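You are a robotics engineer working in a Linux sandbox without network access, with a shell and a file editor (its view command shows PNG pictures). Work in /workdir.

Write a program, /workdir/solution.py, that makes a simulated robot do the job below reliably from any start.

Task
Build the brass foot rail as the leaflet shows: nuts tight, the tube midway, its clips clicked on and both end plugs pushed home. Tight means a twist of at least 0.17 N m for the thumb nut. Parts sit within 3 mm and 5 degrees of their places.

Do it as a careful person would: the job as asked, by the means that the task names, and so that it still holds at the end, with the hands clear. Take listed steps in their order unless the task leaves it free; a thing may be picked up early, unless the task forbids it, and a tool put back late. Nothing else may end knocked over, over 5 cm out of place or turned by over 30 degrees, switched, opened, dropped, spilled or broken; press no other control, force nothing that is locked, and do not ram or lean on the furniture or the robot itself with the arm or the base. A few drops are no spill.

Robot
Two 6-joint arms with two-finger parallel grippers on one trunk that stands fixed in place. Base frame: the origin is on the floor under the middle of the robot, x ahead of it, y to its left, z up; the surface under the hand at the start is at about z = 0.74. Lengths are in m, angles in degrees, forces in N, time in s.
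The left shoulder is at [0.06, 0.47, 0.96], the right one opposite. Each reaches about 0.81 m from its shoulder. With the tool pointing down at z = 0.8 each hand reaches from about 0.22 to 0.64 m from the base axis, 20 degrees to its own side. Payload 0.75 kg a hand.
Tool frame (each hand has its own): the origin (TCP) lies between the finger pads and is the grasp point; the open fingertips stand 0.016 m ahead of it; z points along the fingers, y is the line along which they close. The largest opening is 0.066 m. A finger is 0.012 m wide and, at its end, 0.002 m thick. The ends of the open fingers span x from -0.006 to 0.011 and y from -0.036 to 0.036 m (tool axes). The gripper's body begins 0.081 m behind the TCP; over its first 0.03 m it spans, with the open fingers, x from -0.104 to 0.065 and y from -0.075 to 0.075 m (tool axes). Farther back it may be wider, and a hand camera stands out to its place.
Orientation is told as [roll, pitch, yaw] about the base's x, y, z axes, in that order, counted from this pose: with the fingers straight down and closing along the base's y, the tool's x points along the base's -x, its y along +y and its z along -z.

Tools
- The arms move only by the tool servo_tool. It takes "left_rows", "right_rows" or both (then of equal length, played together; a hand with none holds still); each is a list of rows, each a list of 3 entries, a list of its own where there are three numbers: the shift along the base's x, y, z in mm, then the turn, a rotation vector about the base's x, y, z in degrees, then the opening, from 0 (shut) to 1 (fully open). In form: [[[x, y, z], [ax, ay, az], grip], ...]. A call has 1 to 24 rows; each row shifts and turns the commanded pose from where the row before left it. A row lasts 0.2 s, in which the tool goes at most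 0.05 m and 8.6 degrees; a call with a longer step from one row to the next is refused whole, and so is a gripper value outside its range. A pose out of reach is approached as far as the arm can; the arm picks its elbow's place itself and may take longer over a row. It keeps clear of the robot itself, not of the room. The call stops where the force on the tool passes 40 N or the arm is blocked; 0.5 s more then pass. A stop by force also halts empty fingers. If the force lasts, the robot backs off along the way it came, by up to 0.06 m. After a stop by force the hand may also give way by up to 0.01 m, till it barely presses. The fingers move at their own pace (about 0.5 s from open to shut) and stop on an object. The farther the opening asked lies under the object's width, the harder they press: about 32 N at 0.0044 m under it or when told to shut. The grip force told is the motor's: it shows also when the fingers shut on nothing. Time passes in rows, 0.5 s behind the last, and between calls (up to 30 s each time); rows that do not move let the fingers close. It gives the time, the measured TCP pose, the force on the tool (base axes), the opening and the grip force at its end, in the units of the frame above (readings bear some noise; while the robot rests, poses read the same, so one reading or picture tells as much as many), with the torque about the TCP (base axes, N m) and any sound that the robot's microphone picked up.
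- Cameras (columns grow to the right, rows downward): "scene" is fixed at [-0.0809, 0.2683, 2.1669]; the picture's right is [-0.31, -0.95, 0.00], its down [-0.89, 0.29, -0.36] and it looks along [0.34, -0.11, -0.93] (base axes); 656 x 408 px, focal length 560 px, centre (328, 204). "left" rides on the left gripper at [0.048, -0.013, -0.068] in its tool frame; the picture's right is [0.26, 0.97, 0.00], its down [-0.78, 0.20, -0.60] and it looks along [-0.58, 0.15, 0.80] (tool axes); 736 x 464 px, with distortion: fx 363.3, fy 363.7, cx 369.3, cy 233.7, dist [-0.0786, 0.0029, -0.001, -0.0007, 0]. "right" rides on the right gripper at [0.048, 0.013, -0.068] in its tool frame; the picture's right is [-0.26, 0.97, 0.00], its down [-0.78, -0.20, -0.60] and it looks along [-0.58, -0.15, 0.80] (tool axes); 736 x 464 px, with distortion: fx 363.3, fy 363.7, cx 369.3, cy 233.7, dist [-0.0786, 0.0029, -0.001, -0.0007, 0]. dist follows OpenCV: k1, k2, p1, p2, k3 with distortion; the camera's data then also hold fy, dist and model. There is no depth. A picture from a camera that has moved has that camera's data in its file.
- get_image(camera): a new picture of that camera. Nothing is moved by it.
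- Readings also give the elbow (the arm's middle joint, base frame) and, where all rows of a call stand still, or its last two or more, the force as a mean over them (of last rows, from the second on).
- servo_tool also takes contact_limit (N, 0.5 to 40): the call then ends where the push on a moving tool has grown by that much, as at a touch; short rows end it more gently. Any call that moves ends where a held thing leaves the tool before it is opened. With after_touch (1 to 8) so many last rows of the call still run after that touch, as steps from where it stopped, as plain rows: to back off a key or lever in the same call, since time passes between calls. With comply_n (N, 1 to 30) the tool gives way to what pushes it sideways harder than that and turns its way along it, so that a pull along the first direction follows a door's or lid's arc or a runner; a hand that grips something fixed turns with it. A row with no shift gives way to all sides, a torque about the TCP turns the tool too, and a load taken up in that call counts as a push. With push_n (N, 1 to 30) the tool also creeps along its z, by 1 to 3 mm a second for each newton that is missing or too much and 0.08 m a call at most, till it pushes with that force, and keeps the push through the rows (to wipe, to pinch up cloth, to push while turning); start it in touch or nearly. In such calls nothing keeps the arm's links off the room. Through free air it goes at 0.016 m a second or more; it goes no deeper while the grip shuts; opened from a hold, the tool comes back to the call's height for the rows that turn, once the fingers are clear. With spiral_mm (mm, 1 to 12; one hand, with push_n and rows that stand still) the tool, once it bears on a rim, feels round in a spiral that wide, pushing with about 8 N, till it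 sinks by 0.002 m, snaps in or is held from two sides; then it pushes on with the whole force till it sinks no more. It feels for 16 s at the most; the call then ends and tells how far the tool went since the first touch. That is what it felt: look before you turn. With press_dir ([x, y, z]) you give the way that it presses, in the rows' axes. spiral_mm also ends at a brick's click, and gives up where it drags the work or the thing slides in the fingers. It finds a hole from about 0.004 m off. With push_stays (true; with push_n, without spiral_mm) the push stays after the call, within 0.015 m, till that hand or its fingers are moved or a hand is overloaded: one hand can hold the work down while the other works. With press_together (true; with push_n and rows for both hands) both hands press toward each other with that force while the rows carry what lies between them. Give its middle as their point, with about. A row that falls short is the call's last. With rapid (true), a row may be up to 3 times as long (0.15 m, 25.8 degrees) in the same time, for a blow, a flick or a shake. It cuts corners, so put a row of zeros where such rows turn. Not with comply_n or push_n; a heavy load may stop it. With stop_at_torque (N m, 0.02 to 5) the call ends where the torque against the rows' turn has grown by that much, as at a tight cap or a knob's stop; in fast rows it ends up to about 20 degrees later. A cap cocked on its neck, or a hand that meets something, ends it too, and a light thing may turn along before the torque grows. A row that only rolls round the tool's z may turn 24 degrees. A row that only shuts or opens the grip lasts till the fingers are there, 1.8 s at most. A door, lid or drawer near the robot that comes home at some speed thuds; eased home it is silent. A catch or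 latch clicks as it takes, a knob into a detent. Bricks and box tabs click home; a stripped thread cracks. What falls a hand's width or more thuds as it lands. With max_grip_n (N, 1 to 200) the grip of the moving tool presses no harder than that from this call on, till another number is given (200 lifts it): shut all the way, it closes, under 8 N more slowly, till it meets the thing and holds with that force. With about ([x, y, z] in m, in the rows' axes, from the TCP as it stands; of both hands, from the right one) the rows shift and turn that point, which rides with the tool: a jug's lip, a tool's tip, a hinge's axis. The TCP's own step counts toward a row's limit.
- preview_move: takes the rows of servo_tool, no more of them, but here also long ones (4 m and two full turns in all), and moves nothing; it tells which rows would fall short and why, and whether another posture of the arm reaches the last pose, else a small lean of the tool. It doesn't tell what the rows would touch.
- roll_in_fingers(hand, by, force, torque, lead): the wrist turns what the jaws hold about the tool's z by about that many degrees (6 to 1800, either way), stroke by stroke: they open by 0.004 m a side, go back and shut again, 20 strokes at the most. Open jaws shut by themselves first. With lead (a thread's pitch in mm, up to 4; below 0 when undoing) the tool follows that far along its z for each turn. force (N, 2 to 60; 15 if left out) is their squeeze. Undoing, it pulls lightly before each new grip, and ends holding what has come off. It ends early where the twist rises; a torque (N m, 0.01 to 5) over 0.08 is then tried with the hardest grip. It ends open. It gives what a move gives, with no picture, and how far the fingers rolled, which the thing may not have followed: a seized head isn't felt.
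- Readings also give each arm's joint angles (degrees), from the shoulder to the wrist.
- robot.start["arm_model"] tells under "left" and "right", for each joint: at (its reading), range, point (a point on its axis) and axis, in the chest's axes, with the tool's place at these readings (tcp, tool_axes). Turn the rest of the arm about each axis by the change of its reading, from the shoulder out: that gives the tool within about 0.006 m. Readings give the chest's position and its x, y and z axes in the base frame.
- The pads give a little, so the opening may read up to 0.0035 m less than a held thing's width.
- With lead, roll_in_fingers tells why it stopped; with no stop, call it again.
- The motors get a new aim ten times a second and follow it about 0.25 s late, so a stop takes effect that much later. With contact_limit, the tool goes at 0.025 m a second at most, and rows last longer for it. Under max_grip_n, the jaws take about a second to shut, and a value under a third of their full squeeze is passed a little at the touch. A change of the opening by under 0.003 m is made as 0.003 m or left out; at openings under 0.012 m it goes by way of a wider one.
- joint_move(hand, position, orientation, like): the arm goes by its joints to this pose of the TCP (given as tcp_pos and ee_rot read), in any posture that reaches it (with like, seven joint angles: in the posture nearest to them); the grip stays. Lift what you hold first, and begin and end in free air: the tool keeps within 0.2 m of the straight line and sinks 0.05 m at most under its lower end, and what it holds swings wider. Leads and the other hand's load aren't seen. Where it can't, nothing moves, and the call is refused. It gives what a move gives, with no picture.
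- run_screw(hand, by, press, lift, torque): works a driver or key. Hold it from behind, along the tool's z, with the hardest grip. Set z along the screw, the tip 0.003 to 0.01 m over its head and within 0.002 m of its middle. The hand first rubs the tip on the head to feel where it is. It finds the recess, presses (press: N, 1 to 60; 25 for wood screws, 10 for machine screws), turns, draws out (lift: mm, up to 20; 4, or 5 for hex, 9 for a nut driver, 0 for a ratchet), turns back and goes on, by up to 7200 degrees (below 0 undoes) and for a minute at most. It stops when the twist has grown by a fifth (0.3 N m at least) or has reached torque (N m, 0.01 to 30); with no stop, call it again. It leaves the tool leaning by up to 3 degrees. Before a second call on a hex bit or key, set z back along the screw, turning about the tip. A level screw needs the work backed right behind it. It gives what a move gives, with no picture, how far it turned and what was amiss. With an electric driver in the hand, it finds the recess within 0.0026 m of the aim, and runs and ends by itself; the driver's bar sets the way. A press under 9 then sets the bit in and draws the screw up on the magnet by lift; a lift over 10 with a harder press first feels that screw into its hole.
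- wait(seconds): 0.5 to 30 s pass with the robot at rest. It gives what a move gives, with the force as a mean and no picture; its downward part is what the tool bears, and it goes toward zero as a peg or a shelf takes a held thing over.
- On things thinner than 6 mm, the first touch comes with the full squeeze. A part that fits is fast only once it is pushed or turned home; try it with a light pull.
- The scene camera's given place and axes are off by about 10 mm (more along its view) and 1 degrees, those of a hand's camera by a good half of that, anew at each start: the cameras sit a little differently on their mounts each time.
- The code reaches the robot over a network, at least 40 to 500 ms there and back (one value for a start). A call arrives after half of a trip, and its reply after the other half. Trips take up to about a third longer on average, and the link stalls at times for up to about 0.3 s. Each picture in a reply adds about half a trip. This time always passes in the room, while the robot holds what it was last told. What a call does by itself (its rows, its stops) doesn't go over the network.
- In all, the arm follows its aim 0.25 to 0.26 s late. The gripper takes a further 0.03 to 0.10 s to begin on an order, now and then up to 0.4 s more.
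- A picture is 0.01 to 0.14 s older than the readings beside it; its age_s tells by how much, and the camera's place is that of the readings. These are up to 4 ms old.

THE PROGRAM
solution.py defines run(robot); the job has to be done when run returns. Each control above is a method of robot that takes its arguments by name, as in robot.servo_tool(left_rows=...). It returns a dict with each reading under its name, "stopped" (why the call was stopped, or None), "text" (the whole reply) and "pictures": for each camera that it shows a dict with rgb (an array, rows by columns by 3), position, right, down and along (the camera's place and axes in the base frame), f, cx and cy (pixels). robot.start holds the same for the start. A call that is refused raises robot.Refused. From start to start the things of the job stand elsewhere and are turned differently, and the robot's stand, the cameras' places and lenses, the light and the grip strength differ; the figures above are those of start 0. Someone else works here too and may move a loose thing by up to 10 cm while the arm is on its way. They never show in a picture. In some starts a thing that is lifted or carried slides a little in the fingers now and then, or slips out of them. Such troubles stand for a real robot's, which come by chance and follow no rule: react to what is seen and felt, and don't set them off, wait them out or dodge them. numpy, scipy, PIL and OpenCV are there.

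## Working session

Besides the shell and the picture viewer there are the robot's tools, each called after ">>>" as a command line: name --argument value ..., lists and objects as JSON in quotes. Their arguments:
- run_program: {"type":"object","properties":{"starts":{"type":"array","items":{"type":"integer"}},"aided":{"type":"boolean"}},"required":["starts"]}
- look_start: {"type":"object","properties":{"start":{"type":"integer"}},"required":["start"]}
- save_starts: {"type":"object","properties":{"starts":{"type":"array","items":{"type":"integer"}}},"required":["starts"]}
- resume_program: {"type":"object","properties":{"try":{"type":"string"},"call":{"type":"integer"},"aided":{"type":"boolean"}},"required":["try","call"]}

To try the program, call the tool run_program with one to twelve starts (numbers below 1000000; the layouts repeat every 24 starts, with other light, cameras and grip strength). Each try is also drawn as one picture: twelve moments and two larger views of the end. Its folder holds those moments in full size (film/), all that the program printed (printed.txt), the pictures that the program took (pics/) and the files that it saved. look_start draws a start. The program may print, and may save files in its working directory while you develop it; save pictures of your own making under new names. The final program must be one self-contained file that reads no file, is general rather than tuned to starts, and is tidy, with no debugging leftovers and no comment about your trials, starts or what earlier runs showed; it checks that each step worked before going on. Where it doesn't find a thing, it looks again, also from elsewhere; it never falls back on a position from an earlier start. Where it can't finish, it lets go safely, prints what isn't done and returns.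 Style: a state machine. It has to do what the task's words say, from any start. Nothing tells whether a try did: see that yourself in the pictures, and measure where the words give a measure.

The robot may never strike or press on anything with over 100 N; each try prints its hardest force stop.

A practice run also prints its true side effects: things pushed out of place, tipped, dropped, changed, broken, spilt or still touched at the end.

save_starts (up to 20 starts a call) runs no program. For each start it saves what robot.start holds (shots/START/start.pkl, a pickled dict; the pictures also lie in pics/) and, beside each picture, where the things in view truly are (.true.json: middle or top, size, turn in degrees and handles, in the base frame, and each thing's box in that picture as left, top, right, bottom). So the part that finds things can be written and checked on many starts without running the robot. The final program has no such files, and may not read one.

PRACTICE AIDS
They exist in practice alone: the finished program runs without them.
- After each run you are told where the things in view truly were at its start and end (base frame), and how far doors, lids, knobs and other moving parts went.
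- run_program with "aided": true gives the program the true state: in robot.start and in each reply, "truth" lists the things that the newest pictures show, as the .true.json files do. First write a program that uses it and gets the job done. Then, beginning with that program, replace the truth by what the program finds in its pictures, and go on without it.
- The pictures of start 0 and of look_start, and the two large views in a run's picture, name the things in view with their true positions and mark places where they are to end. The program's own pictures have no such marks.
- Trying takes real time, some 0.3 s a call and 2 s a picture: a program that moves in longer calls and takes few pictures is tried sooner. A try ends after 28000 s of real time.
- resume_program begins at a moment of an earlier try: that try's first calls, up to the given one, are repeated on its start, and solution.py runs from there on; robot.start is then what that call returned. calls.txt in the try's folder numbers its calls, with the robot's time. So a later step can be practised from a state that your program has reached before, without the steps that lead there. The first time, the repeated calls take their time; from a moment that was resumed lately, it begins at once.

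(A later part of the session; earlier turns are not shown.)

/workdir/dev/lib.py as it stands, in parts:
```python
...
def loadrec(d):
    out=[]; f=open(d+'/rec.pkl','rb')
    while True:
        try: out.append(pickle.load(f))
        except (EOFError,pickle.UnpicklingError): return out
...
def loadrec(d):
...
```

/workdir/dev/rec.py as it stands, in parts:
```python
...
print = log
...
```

```bash
cd /workdir && cat src/45_arm.py src/47_room.py
```

```text
class Lag:
    """Learns how far each soft joint stays off its command: a drifting offset, the weight's sag, and friction."""

    USUAL = np.array([[0, 1.0, 0.62, 0, 0, 0], [0, 4.0, 0, 7, 7, 0], [0.25, 0.8, 0.48, 0.12, 0.1, 0.35]]).T * DEG
    SPREAD = np.array([[0.03, 0.2, 0.2, 0.1, 0.1, 0.1], [0, 0.7, 0, 2, 2, 0], [0.07, 0.2, 0.12, 0.05, 0.05, 0.1]]).T * DEG
    NOISE = np.array([0.09, 0.11, 0.15, 0.2, 0.2, 0.25]) * DEG
    DRIFT = np.array([0.03, 0.15, 0.15, 0.1, 0.12, 0.05]) * DEG

    def __init__(self):
        self.x, self.P = self.USUAL.copy(), np.array([np.diag(spread ** 2) for spread in self.SPREAD])

    @staticmethod
    def features(moments, way):
        return np.c_[np.ones(6), moments - [0, 0.47, 0.28, 0, 0, 0], -way * np.ones(6)]

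    def expected(self, moments, way):
        return (self.features(moments, way) * self.x).sum(1)

    def drift(self, share):
        self.P[:, 0, 0] = np.minimum(self.P[:, 0, 0] + share * self.DRIFT ** 2, (2 * self.DRIFT) ** 2)

    def reset_offsets(self):
        self.x[:, 0], self.P[:, 0], self.P[:, :, 0] = self.USUAL[:, 0], 0, 0
        self.drift(4)

    def learn(self, moments, went, lag):
        """Takes in the lag after a move by which the joints went so far; tells whether it is a likely one."""
        beyond = lag - self.expected(moments, 0)
        way = np.where(np.abs(went) > 0.12 * DEG, np.sign(went), -np.sign(beyond) * (np.abs(beyond) > self.x[:, 2]))
        noise = self.NOISE * (1 + min(norm(went) / 0.3, 1.5))
        misses = lag - self.expected(moments, way)
        for j, (f, miss) in enumerate(zip(self.features(moments, way), misses)):
            total = f @ self.P[j] @ f + noise[j] ** 2
            if way[j] and miss ** 2 < 25 * total:
                gain = self.P[j] @ f / total
                self.x[j] += gain * miss
                self.P[j] -= np.outer(gain, gain) * total
        return np.abs(misses * way).max() < 2.5 * DEG and np.abs(self.x - self.USUAL)[:, 0].max() < 1.4 * DEG


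class Arm(Frame):
    """One arm: its readings, its command, and the estimate of where its tool truly is.

    The state holds a small free error of the tool's pose, the six joints' zero errors,
    the shift and lean of the arm's foot, and the flex of shoulder and elbow.
    """

    FREE = np.repeat([0.4 * MM, 0.08 * DEG], 3)
    SPREAD = np.r_[FREE, np.array([1.2, 0.7, 0.7, 3, 3, 4]) * DEG, np.array([7, 5, 3]) * MM, np.full(4, 0.45 * DEG)]
    STIFFNESS = np.array([80.0, 265, 227, 10.4, 37, 10.4])
    MOUNT_SPREAD = (3.5, 3.5, 3.5, 0.4, 0.4, 0.4)
    OPENING = 0.066

    def __init__(self, model, name, start):
        super().__init__(model, len(self.SPREAD))
        model.P[self.index, self.index] = self.SPREAD ** 2
        self.name, self.side = name, 1 if name == "left" else -1
        self.linkage = Linkage(start["arm_model"][name], np.array([0, 0, start["chest position"][2]]))
        read = self.pose_in(start)
        self.q = self.command = self.linkage.inverse(read)
        self.lag, self.grip, self.adrift = Lag(), self.OPENING, True
        self.held, self.hold, self.weight = None, None, 0.0
        self.mount = inv(read) @ camera_pose(start["pictures"][name])
        self.camera = Frame(model)
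        self.camera.put(self.mount, self.MOUNT_SPREAD, self)
        self.fingers = [Frame(model, 0, SHAPES[kind]) for kind in ("finger+", "finger-")]
        self.take(start)

    def pose_in(self, reply):
        R = Rotation.from_euler("xyz", reply[self.name + "_ee_rot"], degrees=True).as_matrix()
        return pose(reply[self.name + "_tcp_pos"], R @ TOOL_DOWN)

    def take(self, reply):
        self.width = reply[self.name + "_gripper_width"]
        self.force = np.array(reply[self.name + "_wrist_force"])
        self.torque = np.array(reply[self.name + "_wrist_torque"])
        for finger, side in zip(self.fingers, (1, -1)):
            finger.parent, finger.base = self, pose(EY * side * self.width / 2)
        self.stands_at(self.pose_in(reply))

    def stands_at(self, read):
        """Takes a new reading; the farther the arm went, the less its free error is known."""
        q = self.linkage.inverse(read)
        keep = 0.9 * np.exp(-norm((q - self.q) * [1, 1, 1, 1, 1, 0.4]) / 0.5)
        model, i = self.model, self.index[:6]
        model.x[i] *= keep
        model.P[i] *= keep
        model.P[:, i] *= keep
        model.P[i, i] += (1 - keep ** 2) * self.FREE ** 2
        self.lag.drift(min(norm(q - self.q) / 0.4, 1))
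        self.q, self.known = q, (None, None)
        J = self.linkage.jacobian(q + model.x[self.index[6:12]])
        lean = [np.r_[np.cross(e, read[:3, 3] - self.linkage.shoulder), e] for e in (EX, EY)]
        self.basis = np.c_[np.eye(6), J, np.eye(6, 3), np.transpose(lean), J[:, 1:3] * self.flex(q)]

    def flex(self, q):
        return (self.linkage.weight_moments(q)[1:3] - [0.47, 0.28]) / 0.4

    def true_at(self, q):
        x = self.model.x[self.index]
        T = self.linkage.forward(q + x[6:12] + np.r_[0, self.flex(q) * x[17:], 0, 0, 0])
        foot = pose(self.linkage.shoulder + x[12:15], turn(np.r_[x[15:17], 0])) @ pose(-self.linkage.shoulder)
        return moved(foot @ T, x[:6])

    @property
    def local(self):
        state = self.model.x[self.index].tobytes()
        if state != self.known[0]:
            self.known = state, self.true_at(self.q)
        return self.known[1]

    def joints_for(self, T):
        """The joint readings at which the tool truly has pose T."""
        x = self.model.x[self.index]
        foot = pose(self.linkage.shoulder + x[12:15], turn(np.r_[x[15:17], 0])) @ pose(-self.linkage.shoulder)
        q = self.linkage.inverse(inv(foot) @ moved(T, -x[:6]))
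        return q - x[6:12] - np.r_[0, self.flex(q) * x[17:], 0, 0, 0]

    def give(self, q, push=None):
        """How far the joints give under the load in the hand and a push."""
        force = EZ * self.weight + (0 if push is None else push)
        return self.linkage.jacobian(q)[:3].T @ force / self.STIFFNESS

    def command_for(self, q, way=0, push=None):
        """The command that brings the soft joints to q, arriving the given way, and pushes with a force."""
        return q - self.lag.expected(self.linkage.weight_moments(q), way) + self.give(q, push)

    def way_to(self, q, since=None):
        return np.clip((q - (self.q if since is None else since)) / (0.08 * DEG), -1, 1)

    def learn(self, since):
        if not self.lag.learn(self.linkage.weight_moments(self.q), self.q - since, self.q - self.command + self.give(self.q)):
            log('  ADRIFT', self.name, (self.lag.x - self.lag.USUAL)[:, 0] / DEG)
            self.adrift = True


def camera_pose(data):
    return pose(data["position"], Rotation.from_matrix(np.c_[data["right"], data["down"], data["along"]]).as_matrix())


def between(A, B, share):
    return moved(A, gap(A, B) * share)


# ---------------------------------------------------------------- room for the hands

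def box_skin(x, y, z, spacing=12):
    grid = np.stack(np.meshgrid(*[np.linspace(a, b, int((b - a) / spacing) + 2) for a, b in (x, y, z)]), -1)
    inner = np.zeros(grid.shape[:3], bool)
    inner[1:-1, 1:-1, 1:-1] = True
    return grid[~inner] * MM


def finger_skin(side):
    """Points on a finger, as it lies when the hand is shut."""
    z, low, high, inner, outer = np.array([[15.2, -1.5, 9.5, -0.3, 1.5], [-20, -13.5, 17.5, 3.3, 16.3], [-35, -19.5, 22, 4.8, 22.3],
                                           [-50, -25, 28, 6, 25], [-62, -20, 21, 7, 27], [-81, -25, 30, 7, 27]]).T
    points = []
    for level in np.r_[15.2:-45:-3.5, -50:-81:-8]:
        a, b, c, d = (np.interp(-level, -z, edge) for edge in (low, high, inner, outer))
        points += [(x, side * y, level) for x in np.linspace(a, b, 5) for y in (c, d)]
        points += [(x, side * (c + d) / 2, level) for x in (a, b)]
    return np.array(points) * MM


FINGER_SKIN = np.r_[finger_skin(1), finger_skin(-1)]
FINGER_SIDE = np.repeat([EY, -EY], len(FINGER_SKIN) // 2, 0)
BODY_SKIN = np.r_[box_skin((-30, 30), (-73, 73), (-105, -83)), box_skin((-32, 32), (-32, 32), (-225, -105), 20),
                  box_skin((-102, -32), (-25, 25), (-150, -106)), box_skin((30, 62), (-24, 24), (-92, -68))]
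BODY_MARGIN = 7 * MM


class Room:
    """The table and the bodies on it, at their present estimates."""

    def __init__(self, bodies):
        self.bodies = [(body.shape, inv(body.T)) for body in bodies]

    def gap_to(self, points, table=True):
        """The least distance of some points from anything; distances over 3 cm are not told apart."""
        least = min(0.03, points[:, 2].min() - TABLE_Z) if table else 0.03
        middle = points.mean(0)
        size = np.sqrt(((points - middle) ** 2).sum(1).max())
        for shape, back in self.bodies:
            if norm(carry(back, middle) - shape.middle) < size + shape.radius + least:
                local = carry(back, points)
                near = ((local > shape.low - 0.03) & (local < shape.high + 0.03)).all(1)
                if near.any():
                    least = min(least, shape.distance(local[near]).min())
        return least

    def finger_gap(self, T, width, table=True):
        return self.gap_to(carry(T, FINGER_SKIN + FINGER_SIDE * width / 2), table)

    def body_gap(self, T):
        return self.gap_to(carry(T, BODY_SKIN)) - BODY_MARGIN

    def arm_gap(self, arm, q, width, load):
        """The least gap of forearm, hand, fingers (as they are and at a new width) and load at joint readings q."""
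        T = arm.true_at(q)
        elbow, wrist = arm.linkage.chain(q)[2][2:4]
        least = min(self.body_gap(T), self.finger_gap(T, width), self.finger_gap(T, arm.width),
                    self.gap_to(np.linspace(elbow, wrist, 12) - EZ * 0.03) - 0.015)
        return least if load is None else min(least, self.gap_to(carry(T, load)))


def strain(arm, T, planning=True):
    """How awkward a pose is for an arm: about 0 to 3, or infinite if it is out of reach. Plans keep some leeway."""
    linkage = arm.linkage
    if linkage.stretch(T) > 0.615:
        return np.inf
    q = arm.joints_for(T)
    spare = np.minimum(q - linkage.LOW, linkage.HIGH - q) / DEG
    if (spare < (0 if planning else -linkage.LEEWAY / DEG)).any() or q[4] < (12 if planning else 8) * DEG:
        return np.inf
    return float((np.maximum(1 - spare / [20, 10, 25, 25, 12, 25], 0) ** 2).sum()
                 + 2 * max(1 - max(spare[2], 0) / 8, 0) ** 2 + max(1 - (q[4] / DEG - 12) / 20, 0) ** 2 + 0.3 * (q[3] / 2) ** 2 + 0.1 * (q[5] / 2) ** 2)
```

```bash
cd /workdir && cat src/50_rig.py
```

```text
# ---------------------------------------------------------------- moving and looking

PAD = np.array([3.2, 0, 9]) * MM


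class Trouble(Exception):
    """A step did not go as it should."""


class Part(Frame):
    """A thing on the table. Its merit grows and wanes with how well the pictures bear it out."""

    def __init__(self, model, kind):
        super().__init__(model, 6, SHAPES[kind])
        self.kind, self.merit, self.sure = kind, 0.2, True

    @property
    def stands_on_table(self):
        return self.T[2, 2] > 0.99 and self.p[2] < TABLE_Z + 3 * MM

    @property
    def is_loose(self):
        return self.parent is None and self.kind in KIT

    def lay(self, T, shift, yaw):
        """Takes the part to lie at about this pose; the spreads are in mm and degrees."""
        rise, tilt = (3, 5) if T[2, 2] < 0.9999 else (0.1, 0.05) if T[2, 3] < TABLE_Z + MM else (2, 0.5)
        self.put(T, [0, 0, rise, tilt, tilt, 0])
        self.stir(shift, yaw)

    def stir(self, shift, yaw):
        """Allows for the part's having been pushed over the table."""
        self.loosen([shift, shift, 0, 0, 0, 0 if self.kind in ROUND and self.T[2, 2] > 0.9 else yaw])


class Rig:
    """The robot together with the estimate of its hands and of everything on the table."""

    def __init__(self, robot):
        self.robot, self.model = robot, Model()
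        self.arms = [Arm(self.model, name, robot.start) for name in HANDS]
        self.left, self.right = self.arms
        self.scene_camera = Frame(self.model)
        self.scene_camera.put(camera_pose(robot.start["pictures"]["scene"]), [8, 8, 10, 0.7, 0.7, 0.7])
        self.board, self.parts, self.obstacles = None, [], [Part(self.model, "trunk")]
        self.obstacles[0].put(pose(EZ * robot.start["chest position"][2]), [0] * 6)
        self.reply, self.clicks, self.last_seen = robot.start, 0, None
        self.dropped, self.failed, self.phantoms = set(), [], []

    def other(self, arm):
        return self.right if arm is self.left else self.left

    def loose(self, kind=None):
        return [part for part in self.parts if part.is_loose and kind in (None, part.kind)]

    def ready(self, kind=None):
        return [part for part in self.loose(kind) if part.sure]

    def room(self, *without):
        held = [arm.held for arm in self.arms]
        return Room([b for b in self.parts + self.obstacles if b not in without and b not in held])

    def fitted_near(self, point, distance=0.11):
        return [self.board] + [part for part in self.parts if isinstance(part.parent, Part)
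                               and part.shape.distance(carry(inv(part.T), [point]))[0] < distance]

    def forget(self, part):
        self.parts.remove(part)
        self.model.spare.append(part.index)

    def lose(self, part):
        """Takes note that a part has come down somewhere near, perhaps tipped over."""
        for arm in self.arms:
            if arm.held is part:
                arm.held, arm.weight = None, 0.0
        self.last_seen = part.p
        self.dropped.add(part.kind)
        self.forget(part)

    def take(self, reply):
        for arm in self.arms:
            arm.take(reply)
        self.reply = reply
        heard = str(reply.get("heard"))
        self.clicks = max(self.clicks + heard.count("snap") + heard.count("click") - heard.count("pop"), 0)
        if reply.get("heard"): log('HEARD', reply["heard"])
        return reply

    def check_loads(self):
        for arm in self.arms:
            part = arm.held
            if part is not None and arm.width < arm.hold.width - 0.008:
                arm.held, arm.weight = None, 0.0
                if self.other(arm).held is not part:
                    self.lose(part)
                raise Trouble(f"the {part.kind} slipped out of the fingers")

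    def play(self, courses, speed=1.0, may_stop=False, **options):
        """Sends each arm through its (joint command, grip) stations; gives the reason of a stop where one may come."""
        rows = {arm: [] for arm in courses}
        for stations in zip(*courses.values()):
            goals = dict(zip(courses, stations))
            count = 1
            while True:
                steps = {}
                for arm, (q, _) in goals.items():
                    poses = [arm.linkage.forward(p) for p in np.linspace(arm.command, q, count + 1)]
                    steps[arm] = np.array([gap(a, b) for a, b in zip(poses, poses[1:])])
                all_steps = np.vstack(list(steps.values()))
                excess = max(np.linalg.norm(all_steps[:, :3], axis=1).max() / (0.045 * speed),
                             np.linalg.norm(all_steps[:, 3:], axis=1).max() / (8.4 * DEG * min(2 * speed, 2 if options.get("rapid") else 1)))
                if excess <= 1:
                    break
                count = max(count + 1, int(count * excess))
            for arm, (q, grip) in goals.items():
                rows[arm] += [[(s[:3] / MM).tolist(), (s[3:] / DEG).tolist(), min(float(grip) / arm.OPENING, 1.0)] for s in steps[arm]]
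                arm.command, arm.grip = q, grip
        for first in range(0, len(next(iter(rows.values()))), 24):
            part = {arm.name + "_rows": rows[arm][first:first + 24] for arm in rows}
            stopped = self.take(self.robot.servo_tool(**part, **options))["stopped"]
            if stopped:
                log('  STOP', stopped)
                for arm in courses:
                    arm.command, arm.adrift = arm.command_for(arm.q), True
            self.check_loads()
            if stopped and not may_stop:
                raise Trouble(f"the arm was stopped ({stopped})")
            if stopped:
                return stopped
        return None

    def anchor(self, arm):
        """Sets the arm's command anew, in free air, so that it is known exactly."""
        arm.lag.reset_offsets()
        command = arm.command_for(arm.q)
        T = arm.linkage.forward(command)
        angles = Rotation.from_matrix(T[:3, :3] @ TOOL_DOWN).as_euler("xyz", degrees=True)
        try:
            self.take(self.robot.joint_move(hand=arm.name, position=T[:3, 3].tolist(), orientation=angles.tolist(),
                                            like=self.reply[arm.name + "_joint angles"]))
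            arm.command, arm.adrift = command, False
        except self.robot.Refused:
            pass

    def lines(self, ways, grip=None, pushes=None, rest=0, pace=8 * DEG):
        """For each arm, the stations that take up its joints' friction, then lead its tool straight through true poses."""
        legs = {arm: [(A, gap(A, B)) for A, B in zip([arm.T] + way, way)] for arm, way in ways.items()}
        counts = [1 + int(max(max(norm(step[:3]) / 0.03, norm(step[3:]) / pace) for _, step in together))
                  for together in zip(*legs.values())]
        courses = {}
        for arm in ways:
            push = pushes.get(arm) if pushes else None
            qs = [arm.q] + [arm.joints_for(moved(A, step * (i + 1) / count))
                            for (A, step), count in zip(legs[arm], counts) for i in range(count)]
            commands = [arm.command_for(q, arm.way_to(q, before), push) for before, q in zip(qs, qs[1:])]
            commands.insert(0, arm.command_for(arm.q, arm.way_to(qs[1]), push))
            courses[arm] = [(q, arm.grip if grip is None else grip) for q in commands + commands[-1:] * rest]
        return courses

    def glide_all(self, goals, grip=None, pushes=None, rest=1, speed=0.5, **options):
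        """Takes the tools straight to true poses: through free air, or pushing on what they meet."""
        before = {arm: arm.q for arm in goals}
        stopped = self.play(self.lines({arm: [T] for arm, T in goals.items()}, grip, pushes, rest), speed, **options)
        if rest and not pushes and not stopped:
            for arm in goals:
                arm.learn(before[arm])
        return stopped

    def glide(self, arm, T, grip=None, push=None, rest=1, speed=0.5, **options):
        return self.glide_all({arm: T}, grip, None if push is None else {arm: push}, rest, speed, **options)

    def set_grip(self, width, *arms):
        self.play({arm: [(arm.command, width)] * 2 for arm in arms})

    def settle(self, goals, slack=(0.7, 0.7, 1.5), point=PAD, tries=6, most=7 * MM):
        """Corrects the commands till a point on each tool is truly where its goal pose puts it; gives what is left."""
        def miss(arm):
            return np.abs(carry(goals[arm], point) - carry(arm.T, point))

        for attempt in range(tries + 4):
            courses, before = {}, {arm: arm.q for arm in goals}
            for arm, T in goals.items():
                there = (miss(arm) < np.array(slack) * MM).all() and norm(gap(arm.T, T)[3:]) < 0.7 * DEG
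                if there or attempt >= tries and norm(miss(arm)) < 3.5 * MM:
                    continue
                q = arm.joints_for(T)
                needed = np.abs(q - arm.q) > np.array([0.04, 0.08, 0.07, 0.12, 0.12, 0.2]) * DEG
                command = np.where(needed, arm.command_for(q, np.sign(q - arm.q)), arm.command)
                detour = command - np.eye(6)[1] * np.sign(command[1] - arm.command_for(q)[1]) * 0.6 * DEG
                courses[arm] = [(detour, arm.grip), (command, arm.grip), (command, arm.grip)]
            if not courses:
                break
            self.play(courses)
            for arm in courses:
                if norm(miss(arm)) < 8 * MM:
                    arm.learn(before[arm])
        left = max(norm(miss(arm)) for arm in goals)
        if left > most:
            raise Trouble("the hand does not get to where it is sent")
        return left

    def raised(self, arm, q, rise, stretch=0.585):
        """Joints of a pose that much higher, drawn in toward the shoulder where the reach needs it."""
        T = shifted(arm.true_at(q), EZ * rise)
        inward = unit((arm.linkage.shoulder - T[:3, 3]) * [1, 1, 0])
        while rise and arm.linkage.stretch(T) > stretch:
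            T = shifted(T, inward * 0.002)
        return arm.joints_for(T)

    def route(self, arm, goal, width, margin=0.012):
        """Joint waypoints that keep hand and load clear of everything on the way to a goal."""
        room = self.room()
        load = None if arm.held is None else carry(inv(arm.T) @ arm.held.T, arm.held.shape.hull)
        ends = [room.arm_gap(arm, q, width, load) for q in (arm.q, goal)]
        options = []
        for rise in (0, 0.03, 0.06, 0.1, 0.14, 0.19):
            way = [arm.q, self.raised(arm, arm.q, rise), self.raised(arm, goal, rise), goal]
            limits = [min(margin, ends[0] - MM), margin, min(margin, ends[1] - MM)]
            if rise == 0:
                limits[1] = min(limits)
            spare = min(room.arm_gap(arm, q, width, load) - limit for a, b, limit in zip(way, way[1:], limits)
                        for q in np.linspace(a, b, 2 + int(np.abs(b - a) @ [30, 30, 20, 12, 12, 6])))
            if spare >= 0:
                return way[1:]
            options.append((spare, rise, way[1:]))
        return max(options, key=lambda option: option[:2])[2]

    def travel(self, goals, grip=None, rest=2):
        """Takes the arms through free air to true poses."""
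        courses, since = {}, {}
        for arm, T in goals.items():
            if arm.adrift:
                self.anchor(arm)
            way = self.route(arm, arm.joints_for(T), arm.width if grip is None else grip)
            before = [q for q in [arm.q] + way if norm(q - way[-1]) > 1e-3] or way
            since[arm] = before[-1]
            commands = [arm.command_for(q) for q in way[:2] if norm(q - way[-1]) > 1e-3 and norm(q - arm.q) > 1e-3]
            last = arm.command_for(way[-1], 0.8 * arm.way_to(way[-1], before[-1]))
            courses[arm] = [(q, arm.grip if grip is None else grip) for q in commands + [last] * (1 + rest)]
        longest = max(map(len, courses.values()))
        courses = {arm: course + course[-1:] * (longest - len(course)) for arm, course in courses.items()}
        self.play(courses, 0.7 if any(arm.held for arm in goals) else 1.0)
        for arm in goals if rest else ():
            arm.learn(np.where(np.abs(arm.q - since[arm]) > 2 * DEG, since[arm], arm.q))

    def picture(self, arm=None):
        """A new picture of a hand's camera, or of the scene camera."""
        name = "scene" if arm is None else arm.name
        data = self.robot.get_image(camera=name)["pictures"][name]
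        if arm is not None:
            arm.stands_at(between(arm.linkage.forward(arm.q), camera_pose(data) @ inv(arm.mount), 0.6))
        picture = Picture(data, self.scene_camera if arm is None else arm.camera)
        grid, T = picture.grid(12), picture.camera.T
        seen = cast(self.in_sight(arm), T[:3, 3], picture.rays(grid) @ T[:3, :3].T)[1]
        picture.sort_colours(grid[seen == TABLE])
        return picture

    def in_sight(self, arm):
        return self.parts + self.obstacles + ([] if arm is None else arm.fingers)

    def measure(self, picture, bodies, least=0.2):
        """Refines the estimate by those bodies of whose edges the picture shows enough; gives the share of each."""
        model, shares = self.model, {}
        x, P = model.x.copy(), model.P.copy()
        while bodies:
            shares.update(zip(bodies, model.fit([(picture, body) for body in bodies], self.in_sight(picture.camera.parent))))
            if not any(0 < shares[body] < least for body in bodies):
                break
            model.x, model.P = x.copy(), P.copy()
            bodies = [body for body in bodies if shares[body] >= least]
        return shares
```

```bash
cd /workdir && ls runs/037_start119/pics | head -60 | tr '\n' ' '; ls runs/037_start119/film; cat dev/pic.py; cat dev/rec.py | head -70
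```

```text
000_left.json 000_left.png 000_right.json 000_right.png 000_scene.json 000_scene.png 004_left.json 004_left.png 005_right.json 005_right.png 007_scene.json 007_scene.png 009_left.json 009_left.png 010_right.json 010_right.png 013_left.json 013_left.png 014_right.json 014_right.png 017_left.json 017_left.png 018_right.json 018_right.png 021_left.json 021_left.png 022_right.json 022_right.png 024_left.json 024_left.png 025_right.json 025_right.png 028_left.json 028_left.png 029_right.json 029_right.png 033_right.json 033_right.png 036_right.json 036_right.png 040_right.json 040_right.png 046_right.json 046_right.png 049_right.json 049_right.png 060_left.json 060_left.png 069_left.json 069_left.png 072_left.json 072_left.png 074_left.json 074_left.png 083_left.json 083_left.png 090_left.json 090_left.png 099_left.json 099_left.png 00_0s.png
01_73s.png
02_128s.png
03_266s.png
04_408s.png
05_704s.png
06_871s.png
07_1191s.png
08_1466s.png
09_2004s.png
10_2343s.png
11_2664s.png
# pic.py rundir call [call...]: pictures taken at or just before those calls
exec(open('/workdir/dev/lib.py').read())
d=sys.argv[1]; R=[e for e in loadrec(d) if e[0]!='note']; ims=[]; sc=float([a for a in sys.argv if a[0]=='x'][0][1:]) if any(a[0]=='x' for a in sys.argv) else .7
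import re
m=re.search(r'call (\d+)',open(d+'/log.txt').read()); off=int(m.group(1))
for c in [int(a) for a in sys.argv[2:] if a[0]!='x']:
    k=max(i for i,e in enumerate(R) if i+off<=c and e[0]=='get_image'); cam,p=list(R[k][2]['pictures'].items())[0]
    im=cv2.resize(cv2.rotate(cv2.imread(p['file']),cv2.ROTATE_180),(int(736*sc),int(464*sc)),interpolation=cv2.INTER_AREA); cv2.putText(im,f'{k+off} {cam}',(5,15),0,.5,(0,0,255)); ims.append(im)
grid(ims,min(len(ims),int(1600/736/sc)))


# ---- dev recorder
import pickle as _pk, time as _time, traceback as _tb
_logf = open('log.txt', 'w')
def log(*a):
    with np.printoptions(suppress=True, linewidth=220, precision=2):
        _logf.write(' '.join(str(x) for x in a) + '\n'); _logf.flush()
print = log
class Rec:
    def __init__(s, robot):
        s._r = robot; s.start = robot.start; s.Refused = robot.Refused; s._f = open('rec.pkl', 'wb'); s.n = 0; s.truth = None
        s._put('start', {}, robot.start)
    def _put(s, n, a, r):
        r = dict(r); s.truth = r.get('truth', s.truth)
        if 'pictures' in r: r['pictures'] = {c: {k: v for k, v in p.items() if k != 'rgb'} for c, p in r['pictures'].items()}
        _pk.dump((n, a, r), s._f); s._f.flush()
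    def __getattr__(s, n):
        def f(**a):
            s.n += 1
            try: r = getattr(s._r, n)(**a)
            except s.Refused as e:
                log('REFUSED', n, e); s._put(n, a, {'refused': str(e)}); raise
            s._put(n, a, r)
            if r.get('clock', 0) > s.start['clock'] + CAP + 300: raise SystemError('cap')
            return r
        return f
    def note(s, **a): _pk.dump(('note', a, {}), s._f)
_run = run
def run(robot):
    try: _run(Rec(robot))
    except Exception:
        log(_tb.format_exc()); raise
```

```bash
cd /workdir && export OMP_NUM_THREADS=1 && python3 dev/pic.py runs/037_start119 47 55 57 59 67 72 x.7 && python3 - <<'E'
exec(open('/workdir/dev/lib.py').read())
R=[e for e in loadrec('runs/037_start119') if e[0]!='note']
for i in range(38,78):
    n,a,r=R[i]
    print(i,n,round(r.get('clock',0),1),r.get('left_tcp_pos'),r.get('left_ee_rot'),r.get('left_wrist_force'),'|',r.get('right_tcp_pos'),r.get('right_wrist_force'),r.get('heard'),r.get('stopped'), [ (t['name'],t.get('middle')) for t in r.get('truth',[]) if 'leaf' in t['name']] if 'pictures' in r and r['pictures'] else '')
E
```

```text
38 servo_tool 67.6 [0.2524, 0.4442, 1.0405] [1.6, -1.2, 23.6] [1.7, -1.9, -0.3] | [0.4661, -0.2385, 0.7893] [2.2, 1.0, 3.7] None None 
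39 get_image 0 None None None | None None None None [('leaflet', None)]
40 servo_tool 69.6 [0.2523, 0.4442, 1.0405] [1.6, -1.2, 23.6] [2.1, -1.7, 0.0] | [0.4623, -0.2412, 0.7658] [1.5, 1.7, 2.7] None None 
41 servo_tool 71.2 [0.2523, 0.4443, 1.0405] [1.6, -1.2, 23.6] [1.1, -1.6, 0.0] | [0.4628, -0.2383, 0.759] [-5.5, -6.9, 6.6] None None 
42 servo_tool 72.8 [0.2523, 0.4443, 1.0405] [1.6, -1.2, 23.6] [1.7, -1.2, 0.7] | [0.4621, -0.2381, 0.7589] [-0.3, -1.2, -0.2] None None 
43 servo_tool 74.8 [0.2522, 0.4443, 1.0405] [1.6, -1.2, 23.6] [1.4, -1.2, 0.5] | [0.4494, -0.2099, 0.8072] [0.9, -1.6, -5.2] None None 
44 servo_tool 80.6 [0.2521, 0.4444, 1.0405] [1.6, -1.2, 23.6] [1.7, -1.8, 0.1] | [0.2611, -0.4366, 1.0427] [4.4, 1.1, 3.1] None None 
45 joint_move 81.4 [0.2524, 0.4444, 1.0405] [1.6, -1.3, 23.6] [0.3, 0.0, 0.5] | [0.2601, -0.4368, 1.0423] [5.1, 2.3, 2.2] None None 
46 servo_tool 85.6 [0.6215, 0.4165, 0.7972] [-1.6, -39.1, -35.5] [-8.8, -1.5, 4.5] | [0.2592, -0.4371, 1.0419] [2.1, 1.4, 0.6] None None 
47 get_image 0 None None None | None None None None [('leaflet', None)]
48 servo_tool 87.6 [0.6397, 0.4036, 0.7753] [-1.6, -39.3, -35.3] [-10.2, 0.3, 1.8] | [0.2591, -0.4371, 1.0419] [1.5, 0.3, 0.1] None None 
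49 servo_tool 88.8 [0.6364, 0.4047, 0.774] [-1.5, -39.1, -34.9] [9.5, 0.4, -6.0] | [0.2591, -0.4371, 1.0418] [1.6, 0.6, 0.3] None None 
50 servo_tool 90.0 [0.6469, 0.3939, 0.76] [-1.6, -39.2, -35.2] [-10.5, 0.4, 3.6] | [0.259, -0.4372, 1.0418] [2.6, 1.5, 0.6] None None 
51 servo_tool 91.2 [0.6494, 0.3928, 0.7617] [-1.6, -39.7, -35.5] [-4.6, -0.8, 3.9] | [0.2589, -0.4372, 1.0417] [0.6, 0.7, 0.9] None None 
52 servo_tool 92.5 [0.6483, 0.396, 0.7576] [-1.7, -39.2, -35.4] [-9.7, 0.1, 2.9] | [0.2589, -0.4372, 1.0417] [2.4, 0.0, 0.7] None None 
53 servo_tool 93.7 [0.6488, 0.3967, 0.7572] [-1.8, -39.2, -35.0] [-6.9, 0.5, 3.8] | [0.2589, -0.4372, 1.0417] [1.3, 0.6, 0.1] None None 
54 servo_tool 95.3 [0.6485, 0.3971, 0.8017] [-2.0, -39.0, -34.7] [10.9, 1.4, -7.7] | [0.2588, -0.4372, 1.0416] [1.3, 0.7, 0.3] None None 
55 get_image 0 None None None | None None None None [('leaflet', None)]
56 servo_tool 100.7 [0.5079, -0.0252, 0.8415] [-2.6, -38.7, -86.3] [-15.6, 12.6, 1.7] | [0.2588, -0.4373, 1.0415] [0.9, 1.8, 0.9] None None 
57 get_image 0 None None None | None None None None [('leaflet', None)]
58 servo_tool 102.5 [0.5084, -0.0243, 0.8261] [-2.8, -39.2, -85.9] [1.8, -0.6, 3.3] | [0.2588, -0.4374, 1.0415] [1.1, 1.3, 0.7] None None 
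59 get_image 0 None None None | None None None None [('leaflet', None)]
60 servo_tool 104.1 [0.5107, -0.0232, 0.8216] [-2.1, -39.2, -85.6] [4.6, -3.4, 3.8] | [0.2588, -0.4374, 1.0414] [0.1, 2.5, 0.9] None None 
61 servo_tool 105.3 [0.5105, -0.023, 0.8208] [-2.1, -39.1, -85.6] [8.3, -5.6, 2.9] | [0.2587, -0.4374, 1.0414] [1.0, 1.7, 1.5] None None 
62 servo_tool 106.5 [0.5107, -0.023, 0.821] [-1.6, -38.9, -86.2] [-10.3, 8.7, 2.9] | [0.2587, -0.4375, 1.0414] [1.4, 1.9, -0.4] None None 
63 servo_tool 107.8 [0.5106, -0.023, 0.8211] [-1.6, -38.9, -86.4] [-3.9, 4.9, 2.4] | [0.2587, -0.4375, 1.0413] [1.4, 1.7, 0.6] None None 
64 servo_tool 109.0 [0.5092, -0.0225, 0.8186] [-2.3, -38.8, -85.4] [10.5, -7.8, 2.4] | [0.2587, -0.4375, 1.0413] [1.0, 1.8, 1.4] None None 
65 servo_tool 110.2 [0.5086, -0.0223, 0.819] [-2.1, -38.3, -86.1] [-13.3, 12.2, 2.3] | [0.2587, -0.4375, 1.0413] [1.2, 1.6, 0.0] None None 
66 servo_tool 112.0 [0.5093, -0.0226, 0.8168] [-1.7, -38.7, -86.5] [-9.1, 9.1, 11.2] | [0.2586, -0.4376, 1.0413] [0.0, 0.6, 0.8] None None 
67 get_image 0 None None None | None None None None [('leaflet', None)]
68 servo_tool 114.0 [0.5107, -0.0234, 0.8365] [-1.6, -38.6, -86.4] [14.4, -12.0, -3.7] | [0.2586, -0.4376, 1.0412] [1.1, 1.2, 0.0] None None 
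69 joint_move 115.4 [0.5099, -0.024, 0.8381] [-1.8, -38.7, -86.4] [-3.7, 2.7, -1.8] | [0.2586, -0.4376, 1.0412] [0.4, 0.8, 0.1] None None 
70 servo_tool 121.4 [0.5894, 0.463, 0.9038] [-2.8, -38.3, -85.3] [2.7, 0.3, 2.7] | [0.2586, -0.4377, 1.0412] [0.3, 0.2, 0.6] None None 
71 servo_tool 123.2 [0.584, 0.4628, 0.7866] [-3.7, -38.3, -85.1] [-0.4, 0.3, 1.9] | [0.2585, -0.4378, 1.0411] [0.5, 1.3, 0.5] None None 
72 get_image 0 None None None | None None None None [('leaflet', None)]
73 servo_tool 125.3 [0.584, 0.4596, 0.7649] [-1.8, -31.1, -86.7] [13.1, 2.0, -7.2] | [0.2585, -0.4378, 1.0411] [0.1, 0.0, 0.8] None None 
74 servo_tool 127.2 [0.581, 0.4623, 0.756] [-2.3, -30.3, -87.0] [-10.3, -2.1, 6.2] | [0.2585, -0.4378, 1.0411] [0.1, 0.6, -0.6] None None 
75 servo_tool 128.4 [0.5835, 0.4634, 0.7561] [-1.8, -30.4, -86.8] [-0.9, -0.2, 5.5] | [0.2585, -0.4378, 1.0411] [0.9, 1.1, -1.0] None None 
76 servo_tool 130.4 [0.5824, 0.4944, 0.8011] [-2.1, -30.3, -86.7] [-0.7, -1.2, -4.9] | [0.2585, -0.4378, 1.0411] [0.9, 0.3, 0.9] None None 
77 joint_move 131.3 [0.5826, 0.4945, 0.8015] [-2.0, -30.3, -86.7] [-0.4, -0.9, -4.2] | [0.2585, -0.4378, 1.0411] [-0.1, -0.9, -0.3] None None 
```

View /workdir/v/a.png

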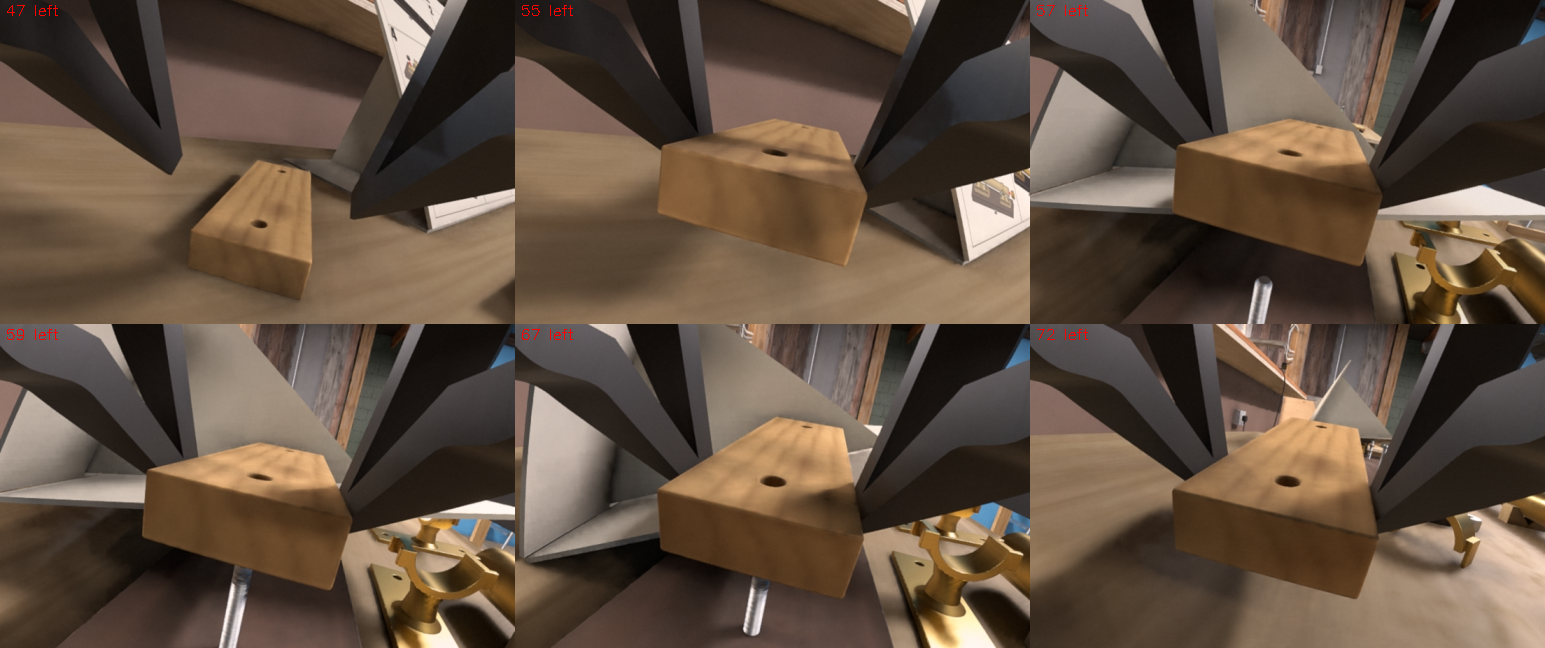

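```bash
cd /workdir && python3 - <<'E'
exec(open('/workdir/dev/lib.py').read())
R=[e for e in loadrec('runs/037_start119') if e[0]!='note']
for i in [0,6,29,32,37,39,47,55,57,59,67,72]:
    n,a,r=R[i]
    print(i,[t for t in r.get('truth',[]) if 'leaf' in t['name']])
E
grep -n -i "leaflet" src/*.py
```

```text
0 []
6 []
29 [{'name': 'leaflet', 'centre': [0.749, 0.056, 0.873], 'size': [0.42, 0.193, 0.265], 'yaw': -85.0, 'tilt': 0, 'foot_top_z': [0.74, 1.005]}]
32 [{'name': 'leaflet', 'centre': [0.749, 0.056, 0.873], 'size': [0.42, 0.193, 0.265], 'yaw': -85.0, 'tilt': 0, 'foot_top_z': [0.74, 1.005]}]
37 [{'name': 'leaflet', 'centre': [0.749, 0.056, 0.873], 'size': [0.42, 0.193, 0.265], 'yaw': -85.0, 'tilt': 0, 'foot_top_z': [0.74, 1.005]}]
39 [{'name': 'leaflet', 'centre': [0.749, 0.056, 0.873], 'size': [0.42, 0.193, 0.265], 'yaw': -85.0, 'tilt': 0, 'foot_top_z': [0.74, 1.005]}]
47 [{'name': 'leaflet', 'centre': [0.749, 0.056, 0.873], 'size': [0.42, 0.193, 0.265], 'yaw': -85.0, 'tilt': 0, 'foot_top_z': [0.74, 1.005]}]
55 [{'name': 'leaflet', 'centre': [0.749, 0.056, 0.873], 'size': [0.42, 0.193, 0.265], 'yaw': -85.0, 'tilt': 0, 'foot_top_z': [0.74, 1.005]}]
57 [{'name': 'leaflet', 'centre': [0.543, -0.265, 0.805], 'size': [0.42, 0.193, 0.265], 'yaw': -79.0, 'tilt': 111, 'foot_top_z': [0.646, 0.963]}]
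59 [{'name': 'leaflet', 'centre': [0.543, -0.265, 0.805], 'size': [0.42, 0.193, 0.265], 'yaw': -79.0, 'tilt': 111, 'foot_top_z': [0.646, 0.963]}]
67 [{'name': 'leaflet', 'centre': [0.553, -0.262, 0.819], 'size': [0.42, 0.193, 0.265], 'yaw': -77.0, 'tilt': 98, 'foot_top_z': [0.705, 0.932]}]
72 [{'name': 'leaflet', 'centre': [0.544, -0.266, 0.804], 'size': [0.42, 0.193, 0.265], 'yaw': -79.0, 'tilt': 111, 'foot_top_z': [0.646, 0.963]}]
src/12_kit.py:53:def leaflet_shape():
src/12_kit.py:54:    """The leaning leaflet; the hands also keep out of the room behind it, where its prop stands."""
src/12_kit.py:71:          "tube": tube_shape(), "clip": clip_shape(), "plug": plug_shape(), "leaflet": leaflet_shape(),
src/35_find.py:93:        """The share of a shape that is neither outside the picture nor behind the fingers or the leaflet."""
src/52_survey.py:42:    return [kind for kind in ("board", "tube", "leaflet") if all(body.kind != kind for body in rig.parts + rig.obstacles)]
src/52_survey.py:54:             "leaflet": (0.75, 0, cv2.morphologyEx(colours[PAPER], cv2.MORPH_CLOSE, patch(15)), 1 - robot, [2, 1, 1])}
src/52_survey.py:64:            (rig.obstacles if kind == "leaflet" else rig.parts).append(found[kind])
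src/52_survey.py:76:    shares = rig.measure(picture, [rig.board] + [body for body in rig.obstacles if body.kind == "leaflet"] + shown, 0.25)
src/52_survey.py:180:    props = [body for body in rig.parts + rig.obstacles if body.kind not in ("leaflet", "trunk")
src/55_plan.py:108:    """The places of all parts, in the leaflet's order."""
```

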